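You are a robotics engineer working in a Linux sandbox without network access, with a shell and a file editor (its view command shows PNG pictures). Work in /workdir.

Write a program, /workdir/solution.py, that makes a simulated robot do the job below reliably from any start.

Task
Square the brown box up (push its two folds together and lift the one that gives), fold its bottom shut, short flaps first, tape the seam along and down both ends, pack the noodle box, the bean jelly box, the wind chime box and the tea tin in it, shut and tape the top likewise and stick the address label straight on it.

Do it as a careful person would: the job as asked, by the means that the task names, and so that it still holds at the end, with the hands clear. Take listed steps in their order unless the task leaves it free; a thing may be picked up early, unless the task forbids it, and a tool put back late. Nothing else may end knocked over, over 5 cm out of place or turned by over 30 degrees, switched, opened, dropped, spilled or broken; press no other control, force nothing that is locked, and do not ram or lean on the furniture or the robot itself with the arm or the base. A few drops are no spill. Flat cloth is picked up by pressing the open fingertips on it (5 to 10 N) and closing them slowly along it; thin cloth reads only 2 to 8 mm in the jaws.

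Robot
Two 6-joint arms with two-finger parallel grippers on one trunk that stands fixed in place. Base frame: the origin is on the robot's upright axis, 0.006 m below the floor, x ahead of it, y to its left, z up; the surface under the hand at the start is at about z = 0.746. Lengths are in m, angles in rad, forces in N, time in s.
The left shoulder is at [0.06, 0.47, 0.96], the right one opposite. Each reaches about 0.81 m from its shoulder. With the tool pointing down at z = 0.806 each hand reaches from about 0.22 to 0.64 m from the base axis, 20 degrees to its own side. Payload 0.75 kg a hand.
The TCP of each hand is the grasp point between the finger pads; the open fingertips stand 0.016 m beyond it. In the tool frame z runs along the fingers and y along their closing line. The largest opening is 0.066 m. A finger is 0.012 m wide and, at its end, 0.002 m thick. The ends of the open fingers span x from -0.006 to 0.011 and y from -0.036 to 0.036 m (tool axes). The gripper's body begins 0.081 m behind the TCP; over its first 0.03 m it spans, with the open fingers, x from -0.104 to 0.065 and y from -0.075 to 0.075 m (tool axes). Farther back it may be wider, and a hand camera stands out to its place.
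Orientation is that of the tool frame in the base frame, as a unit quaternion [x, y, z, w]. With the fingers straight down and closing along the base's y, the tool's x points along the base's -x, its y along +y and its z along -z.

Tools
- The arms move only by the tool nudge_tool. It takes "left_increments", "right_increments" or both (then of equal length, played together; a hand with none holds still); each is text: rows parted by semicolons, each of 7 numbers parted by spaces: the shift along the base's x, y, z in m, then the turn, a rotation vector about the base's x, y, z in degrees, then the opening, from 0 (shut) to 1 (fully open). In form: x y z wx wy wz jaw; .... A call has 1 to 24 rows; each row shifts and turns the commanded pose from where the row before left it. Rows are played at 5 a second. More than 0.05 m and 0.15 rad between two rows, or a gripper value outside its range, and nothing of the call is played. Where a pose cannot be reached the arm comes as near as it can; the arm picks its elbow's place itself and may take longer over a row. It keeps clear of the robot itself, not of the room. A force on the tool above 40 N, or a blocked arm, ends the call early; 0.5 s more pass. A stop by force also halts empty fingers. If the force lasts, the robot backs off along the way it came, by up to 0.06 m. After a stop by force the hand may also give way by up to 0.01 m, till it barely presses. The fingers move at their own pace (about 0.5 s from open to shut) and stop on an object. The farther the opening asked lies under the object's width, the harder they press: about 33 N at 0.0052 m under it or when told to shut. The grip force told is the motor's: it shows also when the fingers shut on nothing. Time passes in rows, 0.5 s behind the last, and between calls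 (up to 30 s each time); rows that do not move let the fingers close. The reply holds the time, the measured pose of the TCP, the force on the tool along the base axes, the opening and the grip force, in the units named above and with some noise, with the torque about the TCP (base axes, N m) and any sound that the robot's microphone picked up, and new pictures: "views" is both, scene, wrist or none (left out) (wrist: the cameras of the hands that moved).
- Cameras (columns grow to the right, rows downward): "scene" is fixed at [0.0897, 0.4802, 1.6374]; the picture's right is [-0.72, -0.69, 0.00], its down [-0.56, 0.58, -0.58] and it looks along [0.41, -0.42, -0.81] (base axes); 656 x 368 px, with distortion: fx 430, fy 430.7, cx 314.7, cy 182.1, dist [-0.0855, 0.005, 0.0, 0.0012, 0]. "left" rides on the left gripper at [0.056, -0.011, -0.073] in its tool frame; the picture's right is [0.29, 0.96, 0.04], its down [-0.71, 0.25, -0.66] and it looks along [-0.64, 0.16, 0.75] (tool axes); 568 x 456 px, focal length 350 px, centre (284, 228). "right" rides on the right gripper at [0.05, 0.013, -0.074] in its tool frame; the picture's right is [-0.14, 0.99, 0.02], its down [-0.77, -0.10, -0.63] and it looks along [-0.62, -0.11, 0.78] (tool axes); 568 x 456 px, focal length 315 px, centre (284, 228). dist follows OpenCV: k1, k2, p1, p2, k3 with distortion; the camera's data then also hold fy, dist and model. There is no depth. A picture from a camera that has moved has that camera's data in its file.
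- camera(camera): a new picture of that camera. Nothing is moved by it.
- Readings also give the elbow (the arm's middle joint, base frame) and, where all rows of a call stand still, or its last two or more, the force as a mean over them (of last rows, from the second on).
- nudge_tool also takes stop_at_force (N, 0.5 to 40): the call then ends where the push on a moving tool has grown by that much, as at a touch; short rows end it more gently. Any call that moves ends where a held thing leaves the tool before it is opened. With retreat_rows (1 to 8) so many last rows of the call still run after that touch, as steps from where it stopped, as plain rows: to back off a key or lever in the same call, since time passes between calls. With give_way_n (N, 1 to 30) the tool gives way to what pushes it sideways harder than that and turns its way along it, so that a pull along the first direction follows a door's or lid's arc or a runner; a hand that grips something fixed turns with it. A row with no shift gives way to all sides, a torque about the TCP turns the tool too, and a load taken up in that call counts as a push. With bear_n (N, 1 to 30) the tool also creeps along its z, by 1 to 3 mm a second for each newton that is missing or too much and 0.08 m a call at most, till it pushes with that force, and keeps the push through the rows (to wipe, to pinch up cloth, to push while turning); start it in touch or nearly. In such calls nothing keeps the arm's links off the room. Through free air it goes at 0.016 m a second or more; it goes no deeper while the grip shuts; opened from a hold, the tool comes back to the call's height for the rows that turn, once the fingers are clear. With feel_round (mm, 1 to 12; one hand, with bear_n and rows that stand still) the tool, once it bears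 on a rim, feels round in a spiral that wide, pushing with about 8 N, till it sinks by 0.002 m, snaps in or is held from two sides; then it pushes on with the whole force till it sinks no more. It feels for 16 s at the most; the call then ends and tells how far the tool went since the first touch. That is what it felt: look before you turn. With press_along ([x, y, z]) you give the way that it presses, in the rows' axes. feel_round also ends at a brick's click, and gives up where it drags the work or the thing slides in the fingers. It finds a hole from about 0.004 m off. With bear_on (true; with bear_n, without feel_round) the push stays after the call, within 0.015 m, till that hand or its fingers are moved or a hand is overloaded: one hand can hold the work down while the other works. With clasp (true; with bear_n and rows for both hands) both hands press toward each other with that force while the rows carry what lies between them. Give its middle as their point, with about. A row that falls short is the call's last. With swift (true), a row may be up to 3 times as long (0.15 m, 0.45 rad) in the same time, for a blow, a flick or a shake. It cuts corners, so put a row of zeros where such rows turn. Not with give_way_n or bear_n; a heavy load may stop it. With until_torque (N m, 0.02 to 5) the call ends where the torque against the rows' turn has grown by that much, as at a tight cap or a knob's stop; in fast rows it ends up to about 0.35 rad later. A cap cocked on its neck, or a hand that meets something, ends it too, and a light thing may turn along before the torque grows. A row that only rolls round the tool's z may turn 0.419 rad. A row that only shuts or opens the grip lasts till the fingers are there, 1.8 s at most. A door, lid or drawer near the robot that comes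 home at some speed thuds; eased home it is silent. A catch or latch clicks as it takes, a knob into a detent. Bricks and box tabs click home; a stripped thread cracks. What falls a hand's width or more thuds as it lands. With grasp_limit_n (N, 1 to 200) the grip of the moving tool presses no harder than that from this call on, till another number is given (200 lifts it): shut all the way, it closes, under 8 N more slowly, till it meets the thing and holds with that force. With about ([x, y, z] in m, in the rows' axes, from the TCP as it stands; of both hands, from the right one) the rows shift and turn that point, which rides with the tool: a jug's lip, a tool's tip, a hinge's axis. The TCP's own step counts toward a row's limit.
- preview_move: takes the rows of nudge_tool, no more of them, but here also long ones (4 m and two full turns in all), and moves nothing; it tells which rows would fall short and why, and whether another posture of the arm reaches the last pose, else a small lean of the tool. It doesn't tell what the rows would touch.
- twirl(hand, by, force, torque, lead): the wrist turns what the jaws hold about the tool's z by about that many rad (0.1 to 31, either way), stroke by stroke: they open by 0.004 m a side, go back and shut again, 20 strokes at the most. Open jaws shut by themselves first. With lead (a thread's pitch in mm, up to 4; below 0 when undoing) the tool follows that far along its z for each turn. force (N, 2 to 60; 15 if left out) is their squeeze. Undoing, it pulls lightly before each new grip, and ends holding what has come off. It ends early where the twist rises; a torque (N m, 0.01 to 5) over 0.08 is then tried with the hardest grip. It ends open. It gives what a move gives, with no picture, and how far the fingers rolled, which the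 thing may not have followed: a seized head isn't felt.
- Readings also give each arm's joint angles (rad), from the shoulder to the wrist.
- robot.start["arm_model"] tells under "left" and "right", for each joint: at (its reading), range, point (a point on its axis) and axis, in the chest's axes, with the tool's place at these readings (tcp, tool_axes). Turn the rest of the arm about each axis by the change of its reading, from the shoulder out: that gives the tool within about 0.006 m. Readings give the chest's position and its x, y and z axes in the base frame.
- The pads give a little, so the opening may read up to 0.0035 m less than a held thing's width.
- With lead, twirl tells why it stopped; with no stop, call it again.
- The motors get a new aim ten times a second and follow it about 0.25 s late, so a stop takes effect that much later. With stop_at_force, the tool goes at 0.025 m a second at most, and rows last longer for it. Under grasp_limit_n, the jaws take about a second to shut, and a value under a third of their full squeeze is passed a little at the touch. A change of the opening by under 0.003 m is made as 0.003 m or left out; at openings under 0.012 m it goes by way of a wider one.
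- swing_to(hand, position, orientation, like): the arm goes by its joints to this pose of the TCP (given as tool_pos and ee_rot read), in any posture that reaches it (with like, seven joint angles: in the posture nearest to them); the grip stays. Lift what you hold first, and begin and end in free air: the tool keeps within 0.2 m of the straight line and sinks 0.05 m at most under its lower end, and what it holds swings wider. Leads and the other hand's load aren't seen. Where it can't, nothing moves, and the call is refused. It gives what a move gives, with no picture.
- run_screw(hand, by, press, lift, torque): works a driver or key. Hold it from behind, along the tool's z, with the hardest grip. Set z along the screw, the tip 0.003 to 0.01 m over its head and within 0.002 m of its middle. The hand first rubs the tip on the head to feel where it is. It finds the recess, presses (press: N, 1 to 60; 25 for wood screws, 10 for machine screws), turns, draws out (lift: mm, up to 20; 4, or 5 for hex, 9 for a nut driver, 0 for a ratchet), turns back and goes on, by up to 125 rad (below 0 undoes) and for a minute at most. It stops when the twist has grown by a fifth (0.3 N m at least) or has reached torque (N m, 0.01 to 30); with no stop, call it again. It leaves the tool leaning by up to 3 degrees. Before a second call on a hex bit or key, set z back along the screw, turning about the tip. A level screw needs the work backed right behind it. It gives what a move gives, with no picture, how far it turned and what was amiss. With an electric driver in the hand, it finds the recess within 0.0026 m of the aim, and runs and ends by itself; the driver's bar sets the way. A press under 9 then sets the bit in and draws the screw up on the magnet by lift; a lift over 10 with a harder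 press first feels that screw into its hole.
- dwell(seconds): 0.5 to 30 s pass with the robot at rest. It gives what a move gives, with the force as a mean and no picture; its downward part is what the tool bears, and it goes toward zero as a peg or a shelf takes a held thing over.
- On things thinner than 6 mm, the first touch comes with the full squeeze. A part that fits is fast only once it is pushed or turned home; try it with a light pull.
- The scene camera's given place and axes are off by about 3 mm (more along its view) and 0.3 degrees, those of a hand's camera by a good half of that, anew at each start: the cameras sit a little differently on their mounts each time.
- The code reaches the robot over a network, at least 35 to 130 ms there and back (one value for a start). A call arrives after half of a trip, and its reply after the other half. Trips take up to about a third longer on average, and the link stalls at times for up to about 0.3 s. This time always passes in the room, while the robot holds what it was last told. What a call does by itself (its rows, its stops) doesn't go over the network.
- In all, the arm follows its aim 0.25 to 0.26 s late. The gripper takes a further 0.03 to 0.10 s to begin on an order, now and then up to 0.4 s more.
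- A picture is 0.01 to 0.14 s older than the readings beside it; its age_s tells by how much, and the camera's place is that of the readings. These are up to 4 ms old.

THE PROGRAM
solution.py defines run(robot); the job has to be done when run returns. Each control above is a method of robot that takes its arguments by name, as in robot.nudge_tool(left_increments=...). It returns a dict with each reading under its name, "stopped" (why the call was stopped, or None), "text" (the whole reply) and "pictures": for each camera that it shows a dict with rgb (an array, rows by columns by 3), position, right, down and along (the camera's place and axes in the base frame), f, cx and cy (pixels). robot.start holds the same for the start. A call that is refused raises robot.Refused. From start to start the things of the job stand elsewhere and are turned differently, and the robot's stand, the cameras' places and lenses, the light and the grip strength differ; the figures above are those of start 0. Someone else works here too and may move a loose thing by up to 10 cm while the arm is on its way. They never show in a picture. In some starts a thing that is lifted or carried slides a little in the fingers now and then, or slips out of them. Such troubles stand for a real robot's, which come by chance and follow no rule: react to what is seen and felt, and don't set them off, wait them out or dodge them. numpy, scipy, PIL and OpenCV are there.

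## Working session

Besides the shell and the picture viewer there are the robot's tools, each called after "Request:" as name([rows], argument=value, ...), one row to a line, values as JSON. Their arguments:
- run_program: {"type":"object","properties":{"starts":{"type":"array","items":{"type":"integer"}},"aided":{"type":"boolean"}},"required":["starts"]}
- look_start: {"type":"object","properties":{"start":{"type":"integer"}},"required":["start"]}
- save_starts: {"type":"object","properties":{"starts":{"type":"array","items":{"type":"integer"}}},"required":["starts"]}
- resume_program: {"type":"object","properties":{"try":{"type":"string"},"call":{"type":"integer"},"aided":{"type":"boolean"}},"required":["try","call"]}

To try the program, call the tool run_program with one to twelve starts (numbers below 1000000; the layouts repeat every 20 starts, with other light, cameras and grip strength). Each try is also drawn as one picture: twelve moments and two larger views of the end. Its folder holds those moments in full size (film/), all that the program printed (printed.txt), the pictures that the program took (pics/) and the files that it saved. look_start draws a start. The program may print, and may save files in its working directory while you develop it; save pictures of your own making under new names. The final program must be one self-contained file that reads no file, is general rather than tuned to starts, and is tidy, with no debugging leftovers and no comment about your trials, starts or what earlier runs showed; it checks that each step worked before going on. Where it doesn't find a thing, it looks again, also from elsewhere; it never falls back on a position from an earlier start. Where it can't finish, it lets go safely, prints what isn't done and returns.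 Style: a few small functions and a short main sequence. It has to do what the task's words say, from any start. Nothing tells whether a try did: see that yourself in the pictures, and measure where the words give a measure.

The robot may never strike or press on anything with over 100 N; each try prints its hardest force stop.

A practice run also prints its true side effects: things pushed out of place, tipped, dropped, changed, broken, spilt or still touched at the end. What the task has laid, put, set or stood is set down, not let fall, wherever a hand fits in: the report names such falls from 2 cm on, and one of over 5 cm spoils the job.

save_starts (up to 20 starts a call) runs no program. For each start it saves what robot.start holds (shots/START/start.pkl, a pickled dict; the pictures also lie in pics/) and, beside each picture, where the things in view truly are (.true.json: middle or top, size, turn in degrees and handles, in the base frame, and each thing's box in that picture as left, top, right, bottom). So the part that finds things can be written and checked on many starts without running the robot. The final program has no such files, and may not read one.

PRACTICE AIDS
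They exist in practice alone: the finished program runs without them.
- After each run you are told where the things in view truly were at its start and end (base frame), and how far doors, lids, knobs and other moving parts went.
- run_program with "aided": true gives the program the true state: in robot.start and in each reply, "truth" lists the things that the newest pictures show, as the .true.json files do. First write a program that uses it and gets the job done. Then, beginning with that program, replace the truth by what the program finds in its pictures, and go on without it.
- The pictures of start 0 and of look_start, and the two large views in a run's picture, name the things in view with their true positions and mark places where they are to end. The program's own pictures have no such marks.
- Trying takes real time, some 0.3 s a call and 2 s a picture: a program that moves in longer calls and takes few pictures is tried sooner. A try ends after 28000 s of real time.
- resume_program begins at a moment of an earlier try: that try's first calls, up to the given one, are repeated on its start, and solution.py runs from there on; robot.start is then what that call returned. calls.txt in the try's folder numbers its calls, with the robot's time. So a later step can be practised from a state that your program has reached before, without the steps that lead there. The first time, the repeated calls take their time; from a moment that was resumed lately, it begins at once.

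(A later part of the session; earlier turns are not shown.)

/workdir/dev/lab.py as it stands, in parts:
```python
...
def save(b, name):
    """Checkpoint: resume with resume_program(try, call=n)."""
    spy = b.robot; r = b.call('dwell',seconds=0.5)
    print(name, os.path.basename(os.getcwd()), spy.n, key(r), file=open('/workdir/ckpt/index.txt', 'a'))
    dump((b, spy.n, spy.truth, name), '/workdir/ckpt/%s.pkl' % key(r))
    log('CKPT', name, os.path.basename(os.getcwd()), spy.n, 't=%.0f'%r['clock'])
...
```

```bash
cd /workdir && cat src/e_bench.py; cat dev/peek.py; cat mk.sh; cat dry.sh
```

```text
# ---------------------------------------------------------------- looking

CEILING = 0.085  # nothing loose stands higher on the table; the hands travel above it
DEPTH = 0.47  # of the part of the table that is worked on
SWING = 0.165  # the radius that the box needs to be turned round
SPOTS = {"left": [(0.3, 0.17), (0.43, 0.0), (0.35, 0.3), (0.58, 0.3), (0.42, 0.48), (0.25, 0.44)],
         "right": [(0.3, -0.17), (0.43, -0.06), (0.33, -0.33), (0.52, -0.42), (0.25, -0.44)]}


def slight(change):
    return pose(change[:3], rot(change[3:]))


class Bench(Motion):
    """The robot with what it knows of the table and of the things on it."""

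    def __init__(self, robot):
        super().__init__(robot)
        self.table = shift(0.3, 0, 0.746)  # a pose on its front edge, with x inward
        self.clutter = np.zeros((1, 3))  # places where the table was not seen to be bare
        self.box, self.things = None, {}
        self.doubted = BASE  # where a thing last did not look right from close by
        self.gun_place = None  # where the tape gun was taken from, till it is put back
        self.gun_home = BASE  # its own place, in the frame of where it lies
        self.scene_camera = Block(camera_pose(robot.start["pictures"]["scene"]), vec(0.12, 0.06, 0.06))
        self.scene_error, self.greys = BASE, {}

    def room(self):
        """The robot's platform, the scene camera, what leans at the back of the table and the walls at its ends."""
        back = self.table @ shift(DEPTH + 0.02, 0, 0) @ turn(Y, 25)
        return [span(BASE, (-0.4, -0.6, 0), (0.178, 0.6, 0.83)), self.scene_camera, span(back, (0, -1, 0), (1, 1, 0.3)),
                span(self.table, (-1, 0.61, 0), (1, 1, 1)), span(self.table, (-1, -1, 0), (1, -0.68, 1))]

    def top(self, height=0.0):
        return span(self.table, (0, -1, -0.3), (1, 1, height))

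    def loose(self, but=None):
        return [block for kind, thing in self.things.items() if kind is not but for block in thing.blocks()]

    def carton(self):
        return self.box.blocks() if self.box else []

    @cached_property
    def work_spot(self):
        """The place nearest to the robot where the box can be turned round on the table."""
        def drawback(spot):
            return norm(spot - wanted) - 4 * clearance(vec(*spot, self.table[2, 3])[None], self.things[LABEL].blocks(), SWING)

        wanted = vec(max(np.interp(self.table[0, 3], (0.285, 0.365), (0.42, 0.47)), self.table[0, 3] + 0.105), -0.025)
        return min((wanted + (x, y) for x in np.arange(0, 0.04, 0.01) for y in np.arange(-0.06, 0.06, 0.01)), key=drawback)

    def clutter_near(self, thing, gap):
        """How many of the places that were not seen bare lie so near to a thing."""
        return np.sum(np.min([block.gaps(self.clutter + 0.03 * Z) for block in thing.blocks()], axis=0) < gap)

    def headroom(self, T):
        """How far a hand at T has to rise to be above all that is around it, with what it holds."""
        near = [block for block in self.carton() if block.gaps(T[None, :3, 3]) < 0.15]
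        return max(max(block.corners[:, 2].max() for block in near + [self.top(CEILING)]) + 0.07 - T[2, 3], 0.04)

    def reach(self, arm, plan):
        """Bring the hand to the first pose of a plan."""
        if plan.cost > 3:
            raise Trouble(f"the {arm.name} hand has no room or no reach")
        arm.opening = arm.opening if arm.cargo else plan.opening
        self.travel(arm, plan.q, self.room() + self.carton() + [self.top(CEILING)])

    def snap(self, arm=None):
        """A picture by a hand's camera or by the scene camera."""
        name = arm.name if arm else "scene"
        self.wait(0.5)
        view = View(self.robot.camera(camera=name)["pictures"][name], self.arms, arm)
        view.correct(self.scene_error)
        self.greys[name] = (self.greys.get(name, [np.ones((1, 3))]) + [view.table_grey(self.table[2, 3])])[:10]
        view.white = np.median(np.vstack(self.greys[name]), axis=0)
        return view

    def look(self, arm, target, side=0, elevation=55, distance=0.33, roll=0):
        """A picture of a point, taken about so far round from the arm's own direction and so steeply."""
        def way_of(opening, aside, steeper, farther):
            bearing = np.degrees(np.arctan2(*(target - arm.shoulder)[1::-1])) + (side + aside) * arm.sign
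            gaze = (turn(Z, bearing) @ turn(Y, elevation + steeper))[:3, 0]
            eye = pointing(target - (distance + farther) * gaze, gaze, np.cross(Z, gaze)) @ turn(Z, roll * arm.sign)
            return [eye @ inv(pointing(arm.camera[:3, 3], (0.005, 0, 0.03) - arm.camera[:3, 3], Y))]

        other = self.other(arm)
        blocks = self.room() + self.carton() + [self.top(CEILING + 0.02)] + other.blocks(other.q)
        self.reach(arm, arm.choose(way_of, blocks, opening=[OPEN], aside=(0, 15, -15, 30, -30), steeper=(0, -8, 8, -16, 20, 32),
                                   farther=(0, 0.04, 0.08)))
        return self.snap(arm)

    def scan(self, side=0):
        """Pictures of the whole table."""
        views = []
        for arm in self.free_arms():
            views += [self.look(arm, vec(*spot, self.table[2, 3]), side, 62, 0.43) for spot in SPOTS[arm.name]]
            self.park(arm)
        return views + [self.snap()]

    def park(self, arm):
        self.reach(arm, Plan(0, PARKED, None, OPEN, None))

    def calibrate(self, views):
        """Find the flat box, and learn from pictures of it how far off the joints' readings and the cameras are."""
        flat = span(shift(0, 0, self.table[2, 3]), (-0.195, -0.13, 0), (0.195, 0.13, 0.01))
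        x, y, yaw = search(views, [(flat, BROWN)], [view.hidden() for view in views], range(-180, 0, 4))[0]
        close = []
        for arm in self.arms:
            for side, elevation, roll in ((45, 55, -30), (0, 45, -90), (0, 52, 0), (-45, 55, 30), (0, 45, 90)):
                close.append(self.look(arm, vec(x, y, flat.T[2, 3]), side, elevation, 0.36, roll))
                if side:
                    close.append(self.snap())
            self.park(arm)

        def blocks_of(values):
            self.scene_error = slight(values[4:10])
            for arm, errors in zip(self.arms, values[10:].reshape(2, 12)):
                arm.offset, arm.mount_error = errors[:6], slight(errors[6:])
            for view in close:
                view.correct(self.scene_error)
            return lying_carton(*values[:4], 2).blocks()

        per_arm = [0.025, 0.004, 0.004, 0.05, 0.03, 0.04, 0.0015, 0.0015, 0.0025, 0.003, 0.003, 0.003]
        doubt = vec(0.02, 0.02, 0.012, 5, 0.003, 0.003, 0.005, 0.005, 0.005, 0.005, *per_arm * 2)
        result = fit(close, blocks_of, vec(x, y, self.table[2, 3], yaw, *[0] * 30), doubt, BROWN,
                     [view.hidden() for view in close], (70, 40, 20, 8, 4, 2))
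        blocks_of(result.values)
        for view in views:
            view.correct(self.scene_error)
        self.box, self.table = lying_carton(*result.values[:4], 2), shift(self.table[0, 3], 0, result.values[2])
        return result

    def find_edge(self, views):
        """Find the table's front edge, before which the floor shows dark."""
        seen = from_above(views, dark, [view.hidden() for view in views], self.table[2, 3])
        darkness = np.nansum(seen - 0.5, 0) / (np.isfinite(seen).sum(0) + 0.5) * (np.abs(MAP[..., 1]) < 0.42)
        yaws, depths = np.arange(-15, 16), np.arange(0, 0.5, MAP_CELL)
        before = np.cumsum([np.histogram(MAP @ turn(Z, yaw)[:3, 0], depths, weights=darkness)[0] for yaw in yaws], axis=1)
        i, j = np.unravel_index(before.argmax(), before.shape)
        self.table = turn(Z, yaws[i]) @ shift(depths[j + 1], 0, self.table[2, 3])

    def locate(self, kind, views, near=None, ruled_out=()):
        """The likeliest place of a thing in the views, and the share of its outline that agrees with it."""
        allowed = np.all(np.abs(apply(inv(self.table), MAP)[..., :2] - (DEPTH / 2, 0)) < (DEPTH / 2, 0.6), axis=2)
        if near:
            allowed &= np.linalg.norm(MAP[..., :2] - near.T[:2, 3], axis=2) < 0.15
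        for thing in ruled_out:
            allowed &= np.linalg.norm(MAP[..., :2] - thing.T[:2, 3], axis=2) > 0.08
        marks = [(block.moved(shift(0, 0, self.table[2, 3])), colour) for block, colour in kind.marks]
        places = search(views, marks, [view.hidden() for view in views], kind.yaws, allowed)
        return max((self.refine(Thing(kind, level(x, y, self.table[2, 3], yaw), kind.size), views) for x, y, yaw in places),
                   key=lambda found: found[1])

    def refine(self, thing, views, size_doubt=0.05, reaches=(16, 10, 5, 3, 2), tilt_doubt=0):
        """The same for a thing that is about as given."""
        kind = thing.kind
        doubt = vec(0.015, 0.015, tilt_doubt, tilt_doubt, 15 * (len(kind.yaws) > 1), *kind.size * size_doubt)
        result = fit(views, lambda change: thing.changed(change).body(), 0 * doubt, doubt, kind.colour,
                     [view.hidden() for view in views], reaches, kind.merged)
        return thing.changed(result.values), result.share

    def locate_leaning(self, near, views):
        """The same for a thing that has fallen over or onto something."""
        def thing_of(change):
            return flat.changed(vec(*change, *0 * near.size))

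        kind, flat = near.kind, near._replace(T=level(*near.T[:2, 3], self.table[2, 3], yaw_of(near.T)))
        rough = rough_fit(views, lambda change: thing_of(change).body(), vec(0.1, 0.1, kind.leans, kind.leans, 45),
                          filled(kind.colour), [view.hidden() for view in views])
        return self.refine(thing_of(rough), views, 0.001, (30, 16, 8, 4, 2), 15)

    def examine(self, likely):
        """Look closely at where a thing is likely to be, from ever more sides, and tell whether it is seen near there."""
        kind, views = likely.kind, []
        for sides in ((-25, 25), (50, 0), (-50, 10), ()):
            views += [self.look(self.nearest_arm(likely.T), likely.T[:3, 3] + 0.03 * Z, side, 58, 0.3) for side in sides]
            found, share = self.locate(kind, views[-2:], likely) if sides else self.locate_leaning(likely, views)
            if share > kind.enough:
                self.things[kind] = found
                return True
        return False

    def find(self, kind):
        """Look for a thing: first where it was, then wherever else a scan shows it."""
        tried = []
        for side in (0, 20, -20):
            likely = self.locate(kind, self.scan(side), ruled_out=tried)[0] if tried else self.things[kind]
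            if self.examine(likely):
                return self.things[kind]
            tried.append(likely)
        raise Trouble(f"the {kind.name} is not to be found")

    def free_arms(self):
        return [arm for arm in self.arms if not (arm.busy or arm.cargo)]

    def nearest_arm(self, T):
        return min(self.free_arms(), key=lambda arm: norm(T[:3, 3] - arm.shoulder))

    def find_box(self, corner=0.1, flaps=0.1):
        """Look at the box, which is about as expected, from both sides. The arguments tell how unsure its angles are."""
        def box_of(values):
            T = shift(*values[:2], 0) @ pose(old.T[:3, 3]) @ turn(Z, values[2]) @ pose(0, old.T[:3, :3])
            return Carton(T, old.corner + values[3], old.upper + values[4:8], old.lower + values[8:]).resting(self.table[2, 3])

        def blocks_of(values):
            return box_of(values).blocks()

        old, views, guess = self.box, [], np.zeros(12)
        doubt, colour = vec(0.02, 0.02, 8, corner, *[flaps] * 4, *np.where(old.lower < 45, 3, 0.1)), either(BROWN, ORANGE)
        for side, elevation, enough in ((0, 45, 0.7), (25, 35, 0.66), (-25, 55, 0.62)):
            views += [self.look(arm, box_of(guess).T[:3, 3], side, elevation, 0.38) for arm in self.free_arms()] + [self.snap()]
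            hidden = [view.hidden(self.loose()) for view in views]
            fit_from = partial(fit, views, blocks_of, doubt=doubt, colour=colour, hidden=hidden, reaches=(40, 24, 12, 6, 3, 2))
            results = [fit_from(guess)]
            if side:
                limits = doubt * (8, 8, 5, 4, 8, 8, 8, 8, 1, 1, 1, 1)
                results.append(fit_from(rough_fit(views, blocks_of, limits, colour, hidden)))
            if best_fit(results).share < 0.85:
                results.append(fit_from(best_fit(results).values))
            if best_fit(results).share > enough:
                self.box = box_of(best_fit(results).values)
                return self.box
        raise Trouble("the box is not as it should be")

    def survey(self):
        """Find the table and everything on it."""
        for arm in self.arms:
            self.swing(arm, PARKED)
        for side in (0, 20, -20):
            views = self.scan(side)
            if self.calibrate(views).share > 0.7:
                break
        else:
            raise Trouble("the flat box is not to be found")
        self.find_edge(views)
        for kind in (*GOODS, GUN, LABEL):
            self.things[kind], share = self.locate(kind, views)
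            if share < kind.enough:
                self.find(kind)
        self.find_clutter(views)

    def look_round(self):
        """See whether any of the things outside the box has been moved."""
        views = self.scan()
        for kind in [kind for kind, thing in self.things.items() if not self.box.holds(thing)]:
            found, share = self.locate(kind, views)
            if share > kind.enough:
                self.things[kind] = found

    def find_clutter(self, views):
        """Note where the table is not seen to be bare: evenly grey, all the way from its front edge or from the box."""
        def bare(view):
            shade = cv2.GaussianBlur(np.log(view.lightness + 0.05), (0, 0), 1.2)
            even = (cv2.morphologyEx(shade, cv2.MORPH_GRADIENT, np.ones((5, 5))) < 0.05) & (view.tint[1] < 0.14)
            patches = cv2.connectedComponents(cv2.erode(np.uint8(even), np.ones((5, 5))))[1]
            start = view.cover([block.corners for block in surely_table]) > 0
            return np.where(start.any(), np.isin(patches, patches[start]) & (patches > 0), np.nan)

        known, cells = self.loose() + self.carton(), MAP + self.table[2, 3] * Z
        surely_table = [span(self.table, (0.02, y, 0), (0.04, y + 0.1, 0)) for y in np.arange(-0.5, 0.4, 0.1)]
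        surely_table += [Block(self.things[kind].T, (kind.size + 0.06) * (1, 1, 0)) for kind in GOODS]
        surely_table.append(Block(self.box.T, vec(0.3, 0, 0.35)))
        seen = from_above(views, bare, [view.hidden(known) for view in views], self.table[2, 3])
        gaps = np.min([block.gaps(np.vstack(cells)) for block in known], axis=0).reshape(seen[0].shape)
        covered = np.uint8((np.nansum(seen - 0.3, 0) <= 0) & (gaps > 0.025))
        self.clutter = cells[cv2.morphologyEx(covered, cv2.MORPH_OPEN, np.ones((13, 13))) > 0][::3]


import numpy as np
from scipy.spatial.transform import Rotation
def run(robot):
    for c in ('right','scene','left'):
        r=robot.camera(camera=c)
        for t in r['truth']:
            if 'gun' in t['name'] or 'crate' in t['name']:
                R=Rotation.from_quat(robot.start['right_ee_rot']).as_matrix(); p=np.array(robot.start['right_tool_pos'])
                print(c,{k:t[k] for k in ('name','centre','yaw','tilt','handles','size') if k in t}, 'in hand',((np.array([t['centre']]+t.get('handles',[]))-p)@R).round(3).tolist())
    print(robot.start['right_gripper_width'],robot.start['right_grasp_force'])
#!/bin/bash
# mk.sh LASTSTEP 'extra python' : writes solution.py
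cd /workdir; { head -n -1 dev/main_runner.py; echo "import tr"; echo "$2"; echo "run=runner(steps,'${1:-gun}')"; } > solution.py
#!/bin/bash
# all layouts on two processors
cd /workdir; export OMP_NUM_THREADS=1 OPENBLAS_NUM_THREADS=1
python3 dev/dry.py "$@" 0 1 2 3 4 5 6 7 8 9 > tmp/d0.txt 2>&1 & python3 dev/dry.py "$@" 10 11 12 13 14 15 16 17 18 19 > tmp/d1.txt 2>&1; wait; cat tmp/d0.txt tmp/d1.txt | sed 's/ q=\[[^]]*\];//g; s/plan //g; s/open=0.0/o/g; s/ d=0.[0-9]*//g; s/t=[0-9]* cpu=//; s/ | /|/g; s/strain/s/g; s/gap 30@0//g; s/card 30@0//g; s/the \([a-z]*\) hand has no room or no reach//' | cut -c1-${W:-400}
```

Request:
run_program(starts=[408,410,411,413,401,409])

```text
start 408: the program ran to its end; ended at 1429 s after 686 calls; force stops 0; side effects: none; picture: runs/194_start408/film.png
truly, at the start (base frame, m): brown box middle [0.462, 0.032, 0.743], turned -98.0 degrees; noodle box middle [0.468, 0.23, 0.758], turned -99.0 degrees; brown box inside top [0.418, 0.038, 0.825], turned -98.0 degrees; bean jelly box middle [0.416, 0.362, 0.757], turned -86.0 degrees; wind chime box middle [0.558, 0.337, 0.769], turned -15.0 degrees; tea tin middle [0.514, -0.303, 0.775], turned -113.0 degrees; address label middle [0.653, 0.292, 0.816], turned -93.0 degrees; brown box back bottom flap middle [0.35, -0.114, 0.752], turned to 0.0 degrees (shut 90.0, open 0.0); brown box right bottom flap middle [0.348, -0.149, 0.746], turned to -0.0 degrees (shut 90.0, open 0.0); brown box back wall middle [0.44, -0.127, 0.752], turned to 178.0 degrees (shut 90.0, open 0.0); brown box right wall middle [0.435, -0.162, 0.746], turned to 2.0 degrees (shut 90.0, open 0.0); brown box front bottom flap middle [0.372, 0.044, 0.743], turned to 0.0 degrees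 (shut 90.0, open 0.0); brown box left bottom flap middle [0.381, 0.079, 0.75], turned to 0.0 degrees (shut 90.0, open 0.0); brown box back top flap middle [0.53, -0.14, 0.752], turned to 0.0 degrees (shut 90.0, open 0.0); brown box left wall middle [0.467, 0.066, 0.75], turned to 2.0 degrees (shut 90.0, open 0.0); brown box right top flap middle [0.522, -0.174, 0.746], turned to -0.0 degrees (shut 90.0, open 0.0)
truly, at the end (base frame, m): brown box middle [0.487, 0.035, 0.794], turned -35.0 degrees; address label middle [0.421, -0.056, 0.846], turned -125.0 degrees; magazine bundle middle [0.576, 0.551, 0.758], turned -91.0 degrees
truly, parts that move: brown box back bottom flap turns from 90 (shut) to 0 (open) degrees: 0 at the start, 0 to 90.3 on the way, 90 at the end; brown box right bottom flap turns from 90 (shut) to 0 (open) degrees: -0 at the start, -0 to 147.7 on the way, 89.7 at the end; brown box back wall turns from 90 (shut) to 0 (open) degrees: 178 at the start, 45 to 178 on the way, 88 at the end; brown box right wall turns from 90 (shut) to 0 (open) degrees: 2 at the start, 2 to 135 on the way, 92 at the end; brown box front bottom flap turns from 90 (shut) to 0 (open) degrees: 0 at the start, -1.2 to 90.3 on the way, 90 at the end; brown box left bottom flap turns from 90 (shut) to 0 (open) degrees: 0 at the start, 0 to 148.3 on the way, 89.7 at the end; brown box back top flap turns from 90 (shut) to 0 (open) degrees: 0 at the start, -87.6 to 90.5 on the way, 90.2 at the end; brown box left wall turns from 90 (shut) to 0 (open) degrees: 2 at the start, 2 to 135 on the way, 92 at the end

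start 410: the program ran to its end; ended at 1378 s after 665 calls; force stops 0; side effects: none; picture: runs/194_start410/film.png
truly, at the start (base frame, m): brown box middle [0.423, -0.005, 0.751], turned -84.0 degrees; noodle box middle [0.492, 0.222, 0.766], turned -108.0 degrees; brown box inside top [0.379, -0.01, 0.833], turned -84.0 degrees; bean jelly box middle [0.552, 0.315, 0.765], turned 160.0 degrees; wind chime box middle [0.426, 0.322, 0.777], turned 64.0 degrees; tea tin middle [0.332, -0.329, 0.785], turned -91.0 degrees; address label middle [0.654, 0.238, 0.825], turned -100.0 degrees; brown box back bottom flap middle [0.348, -0.174, 0.761], turned to 0.0 degrees (shut 90.0, open 0.0); brown box front bottom flap middle [0.332, -0.014, 0.751], turned to 0.0 degrees (shut 90.0, open 0.0); brown box left bottom flap middle [0.332, 0.021, 0.758], turned to 0.0 degrees (shut 90.0, open 0.0); brown box back wall middle [0.439, -0.164, 0.761], turned to 178.0 degrees (shut 90.0, open 0.0); brown box left wall middle [0.419, 0.03, 0.758], turned to 2.0 degrees (shut 90.0, open 0.0); brown box back top flap middle [0.53, -0.155, 0.761], turned to 0.0 degrees (shut 90.0, open 0.0); brown box front top flap middle [0.514, 0.004, 0.751], turned to 0.0 degrees (shut 90.0, open 0.0); brown box left top flap middle [0.506, 0.038, 0.758], turned to 0.0 degrees (shut 90.0, open 0.0)
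truly, at the end (base frame, m): brown box middle [0.477, 0.034, 0.802], turned -36.0 degrees; address label middle [0.407, -0.059, 0.855], turned -126.0 degrees; red tape gun middle [0.462, -0.384, 0.779], turned 22.0 degrees; magazine bundle middle [0.594, 0.502, 0.768], turned -95.0 degrees
truly, parts that move: brown box back bottom flap turns from 90 (shut) to 0 (open) degrees: 0 at the start, 0 to 90.3 on the way, 90 at the end; brown box front bottom flap turns from 90 (shut) to 0 (open) degrees: 0 at the start, -1.2 to 90.3 on the way, 90 at the end; brown box left bottom flap turns from 90 (shut) to 0 (open) degrees: 0 at the start, 0 to 147.6 on the way, 89.7 at the end; brown box back wall turns from 90 (shut) to 0 (open) degrees: 178 at the start, 45 to 178 on the way, 87.8 at the end; brown box left wall turns from 90 (shut) to 0 (open) degrees: 2 at the start, 2 to 135 on the way, 92.2 at the end; brown box back top flap turns from 90 (shut) to 0 (open) degrees: 0 at the start, -85 to 90.5 on the way, 90.2 at the end; brown box front top flap turns from 90 (shut) to 0 (open) degrees: 0 at the start, -89.9 to 90.3 on the way, 90.2 at the end; brown box left top flap turns from 90 (shut) to 0 (open) degrees: 0 at the start, -64.5 to 101.3 on the way, 89.9 at the end

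start 411: the program ran to its end; ended at 1479 s after 756 calls; force stops 0; side effects: none; picture: runs/194_start411/film.png
truly, at the start (base frame, m): brown box middle [0.446, 0.055, 0.735], turned -97.0 degrees; noodle box middle [0.396, 0.216, 0.749], turned 85.0 degrees; brown box inside top [0.402, 0.06, 0.817], turned -97.0 degrees; bean jelly box middle [0.309, 0.321, 0.748], turned -92.0 degrees; wind chime box middle [0.357, 0.429, 0.759], turned 89.0 degrees; tea tin middle [0.348, -0.246, 0.768], turned -67.0 degrees; address label middle [0.504, 0.391, 0.808], turned -95.0 degrees; brown box back bottom flap middle [0.337, -0.093, 0.744], turned to 0.0 degrees (shut 90.0, open 0.0); brown box back wall middle [0.428, -0.104, 0.744], turned to 178.0 degrees (shut 90.0, open 0.0); brown box front bottom flap middle [0.355, 0.066, 0.735], turned to 0.0 degrees (shut 90.0, open 0.0); brown box left bottom flap middle [0.363, 0.1, 0.742], turned to 0.0 degrees (shut 90.0, open 0.0); brown box left wall middle [0.45, 0.09, 0.742], turned to 2.0 degrees (shut 90.0, open 0.0); brown box back top flap middle [0.518, -0.114, 0.744], turned to 0.0 degrees (shut 90.0, open 0.0); label feeder middle [0.53, 0.389, 0.771], turned -95.0 degrees; brown box front top flap middle [0.537, 0.044, 0.735], turned to 0.0 degrees (shut 90.0, open 0.0); brown box left top flap middle [0.537, 0.08, 0.742], turned to 0.0 degrees (shut 90.0, open 0.0)
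truly, at the end (base frame, m): brown box middle [0.475, 0.043, 0.785], turned -38.0 degrees; address label middle [0.401, -0.046, 0.838], turned -128.0 degrees; magazine bundle middle [0.453, 0.572, 0.752], turned -84.0 degrees; label feeder middle [0.53, 0.389, 0.771], turned -95.0 degrees; red tape gun middle [0.546, -0.343, 0.762], turned 54.0 degrees
truly, parts that move: brown box back bottom flap turns from 90 (shut) to 0 (open) degrees: 0 at the start, 0 to 90.3 on the way, 90 at the end; brown box back wall turns from 90 (shut) to 0 (open) degrees: 178 at the start, 45 to 178 on the way, 87.9 at the end; brown box front bottom flap turns from 90 (shut) to 0 (open) degrees: 0 at the start, -0.9 to 90.3 on the way, 90 at the end; brown box left bottom flap turns from 90 (shut) to 0 (open) degrees: 0 at the start, 0 to 147.9 on the way, 89.7 at the end; brown box left wall turns from 90 (shut) to 0 (open) degrees: 2 at the start, 2 to 135 on the way, 92.1 at the end; brown box back top flap turns from 90 (shut) to 0 (open) degrees: 0 at the start, -85.7 to 90.5 on the way, 90.2 at the end; brown box front top flap turns from 90 (shut) to 0 (open) degrees: 0 at the start, -89.3 to 90.3 on the way, 90.2 at the end; brown box left top flap turns from 90 (shut) to 0 (open) degrees: 0 at the start, -64.5 to 102.4 on the way, 89.9 at the end

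start 413: the program ran to its end; ended at 1403 s after 703 calls; force stops 0; side effects: none; picture: runs/194_start413/film.png
truly, at the start (base frame, m): brown box middle [0.468, 0.025, 0.744], turned -97.0 degrees; noodle box middle [0.418, 0.201, 0.758], turned -89.0 degrees; brown box inside top [0.424, 0.031, 0.825], turned -97.0 degrees; bean jelly box middle [0.373, 0.325, 0.757], turned 100.0 degrees; wind chime box middle [0.406, 0.411, 0.769], turned -87.0 degrees; tea tin middle [0.316, -0.291, 0.778], turned -101.0 degrees; address label middle [0.596, 0.258, 0.817], turned -75.0 degrees; brown box back bottom flap middle [0.357, -0.122, 0.753], turned to 0.0 degrees (shut 90.0, open 0.0); brown box front bottom flap middle [0.377, 0.037, 0.744], turned to 0.0 degrees (shut 90.0, open 0.0); brown box back wall middle [0.447, -0.134, 0.753], turned to 178.0 degrees (shut 90.0, open 0.0); brown box left bottom flap middle [0.386, 0.071, 0.75], turned to 0.0 degrees (shut 90.0, open 0.0); brown box left wall middle [0.473, 0.06, 0.75], turned to 2.0 degrees (shut 90.0, open 0.0); brown box back top flap middle [0.538, -0.145, 0.753], turned to 0.0 degrees (shut 90.0, open 0.0); brown box front top flap middle [0.559, 0.013, 0.744], turned to 0.0 degrees (shut 90.0, open 0.0); brown box left top flap middle [0.559, 0.048, 0.75], turned to 0.0 degrees (shut 90.0, open 0.0); label feeder middle [0.621, 0.264, 0.779], turned -75.0 degrees
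truly, at the end (base frame, m): brown box middle [0.477, 0.033, 0.794], turned -38.0 degrees; address label middle [0.402, -0.058, 0.847], turned -128.0 degrees; magazine bundle middle [0.51, 0.549, 0.758], turned -90.0 degrees; red tape gun middle [0.506, -0.385, 0.771], turned -19.0 degrees
truly, parts that move: brown box back bottom flap turns from 90 (shut) to 0 (open) degrees: 0 at the start, 0 to 90.3 on the way, 90 at the end; brown box front bottom flap turns from 90 (shut) to 0 (open) degrees: 0 at the start, -0.2 to 90.3 on the way, 90 at the end; brown box back wall turns from 90 (shut) to 0 (open) degrees: 178 at the start, 45 to 178 on the way, 87.9 at the end; brown box left bottom flap turns from 90 (shut) to 0 (open) degrees: 0 at the start, 0 to 147.5 on the way, 89.7 at the end; brown box left wall turns from 90 (shut) to 0 (open) degrees: 2 at the start, 2 to 135 on the way, 92.1 at the end; brown box back top flap turns from 90 (shut) to 0 (open) degrees: 0 at the start, -88.2 to 90.5 on the way, 90.2 at the end; brown box front top flap turns from 90 (shut) to 0 (open) degrees: 0 at the start, -90.2 to 90.3 on the way, 90.2 at the end; brown box left top flap turns from 90 (shut) to 0 (open) degrees: 0 at the start, -65.8 to 100.9 on the way, 89.9 at the end

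start 401: the program ran to its end; ended at 1433 s after 731 calls; force stops 0; side effects: none; picture: runs/194_start401/film.png
truly, at the start (base frame, m): brown box middle [0.499, 0.057, 0.747], turned -86.0 degrees; noodle box middle [0.493, 0.346, 0.76], turned 167.0 degrees; brown box inside top [0.454, 0.054, 0.828], turned -86.0 degrees; bean jelly box middle [0.432, 0.219, 0.759], turned -113.0 degrees; wind chime box middle [0.355, 0.475, 0.771], turned -110.0 degrees; tea tin middle [0.43, -0.266, 0.778], turned -92.0 degrees; address label middle [0.63, 0.298, 0.82], turned -86.0 degrees; brown box front bottom flap middle [0.407, 0.05, 0.747], turned to 0.0 degrees (shut 90.0, open 0.0); brown box back bottom flap middle [0.42, -0.109, 0.756], turned to 0.0 degrees (shut 90.0, open 0.0); brown box left bottom flap middle [0.409, 0.086, 0.753], turned to 0.0 degrees (shut 90.0, open 0.0); brown box back wall middle [0.511, -0.102, 0.756], turned to 178.0 degrees (shut 90.0, open 0.0); brown box left wall middle [0.496, 0.092, 0.753], turned to 2.0 degrees (shut 90.0, open 0.0); brown box front top flap middle [0.59, 0.064, 0.747], turned to 0.0 degrees (shut 90.0, open 0.0); brown box back top flap middle [0.602, -0.095, 0.756], turned to 0.0 degrees (shut 90.0, open 0.0); brown box left top flap middle [0.583, 0.099, 0.753], turned to 0.0 degrees (shut 90.0, open 0.0); magazine bundle middle [0.526, 0.564, 0.763], turned -86.0 degrees
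truly, at the end (base frame, m): brown box middle [0.491, 0.035, 0.797], turned -38.0 degrees; address label middle [0.417, -0.052, 0.85], turned -128.0 degrees; magazine bundle middle [0.526, 0.564, 0.763], turned -86.0 degrees; red tape gun middle [0.56, -0.364, 0.774], turned 47.0 degrees
truly, parts that move: brown box front bottom flap turns from 90 (shut) to 0 (open) degrees: 0 at the start, 0 to 90.3 on the way, 90 at the end; brown box back bottom flap turns from 90 (shut) to 0 (open) degrees: 0 at the start, -0.4 to 90.3 on the way, 90 at the end; brown box left bottom flap turns from 90 (shut) to 0 (open) degrees: 0 at the start, 0 to 147.6 on the way, 89.7 at the end; brown box back wall turns from 90 (shut) to 0 (open) degrees: 178 at the start, 45 to 178 on the way, 87.8 at the end; brown box left wall turns from 90 (shut) to 0 (open) degrees: 2 at the start, 2 to 135 on the way, 92.2 at the end; brown box front top flap turns from 90 (shut) to 0 (open) degrees: 0 at the start, -89.7 to 90.3 on the way, 90.2 at the end; brown box back top flap turns from 90 (shut) to 0 (open) degrees: 0 at the start, -87.3 to 90.4 on the way, 90.2 at the end; brown box left top flap turns from 90 (shut) to 0 (open) degrees: 0 at the start, -65.1 to 100.6 on the way, 89.9 at the end

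start 409: the program ran to its end; ended at 1430 s after 722 calls; force stops 0; side effects: none; picture: runs/194_start409/film.png
truly, at the start (base frame, m): brown box middle [0.471, 0.068, 0.745], turned -103.0 degrees; noodle box middle [0.432, 0.241, 0.76], turned -92.0 degrees; brown box inside top [0.428, 0.077, 0.827], turned -103.0 degrees; bean jelly box middle [0.362, 0.365, 0.759], turned -171.0 degrees; wind chime box middle [0.464, 0.392, 0.771], turned -46.0 degrees; tea tin middle [0.458, -0.26, 0.777], turned -97.0 degrees; address label middle [0.591, 0.338, 0.819], turned -82.0 degrees; brown box back bottom flap middle [0.347, -0.068, 0.755], turned to 0.0 degrees (shut 90.0, open 0.0); brown box right bottom flap middle [0.343, -0.103, 0.748], turned to -0.0 degrees (shut 90.0, open 0.0); brown box front bottom flap middle [0.382, 0.088, 0.745], turned to 0.0 degrees (shut 90.0, open 0.0); brown box back wall middle [0.436, -0.088, 0.755], turned to 178.0 degrees (shut 90.0, open 0.0); brown box left bottom flap middle [0.394, 0.121, 0.752], turned to 0.0 degrees (shut 90.0, open 0.0); brown box right wall middle [0.428, -0.123, 0.748], turned to 2.0 degrees (shut 90.0, open 0.0); brown box left wall middle [0.479, 0.102, 0.752], turned to 2.0 degrees (shut 90.0, open 0.0); brown box back top flap middle [0.525, -0.109, 0.755], turned to 0.0 degrees (shut 90.0, open 0.0); label feeder middle [0.616, 0.341, 0.781], turned -82.0 degrees
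truly, at the end (base frame, m): brown box middle [0.484, 0.039, 0.796], turned -36.0 degrees; address label middle [0.414, -0.049, 0.849], turned -127.0 degrees; magazine bundle middle [0.505, 0.567, 0.762], turned -78.0 degrees
truly, parts that move: brown box back bottom flap turns from 90 (shut) to 0 (open) degrees: 0 at the start, -0.2 to 90.3 on the way, 90 at the end; brown box right bottom flap turns from 90 (shut) to 0 (open) degrees: -0 at the start, -0 to 147.3 on the way, 89.7 at the end; brown box front bottom flap turns from 90 (shut) to 0 (open) degrees: 0 at the start, -0.4 to 90.3 on the way, 90 at the end; brown box back wall turns from 90 (shut) to 0 (open) degrees: 178 at the start, 45 to 178 on the way, 87.9 at the end; brown box left bottom flap turns from 90 (shut) to 0 (open) degrees: 0 at the start, 0 to 147.6 on the way, 89.7 at the end; brown box right wall turns from 90 (shut) to 0 (open) degrees: 2 at the start, 2 to 135 on the way, 92.1 at the end; brown box left wall turns from 90 (shut) to 0 (open) degrees: 2 at the start, 2 to 135 on the way, 92.1 at the end; brown box back top flap turns from 90 (shut) to 0 (open) degrees: 0 at the start, -88.9 to 90.5 on the way, 90.2 at the end
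```

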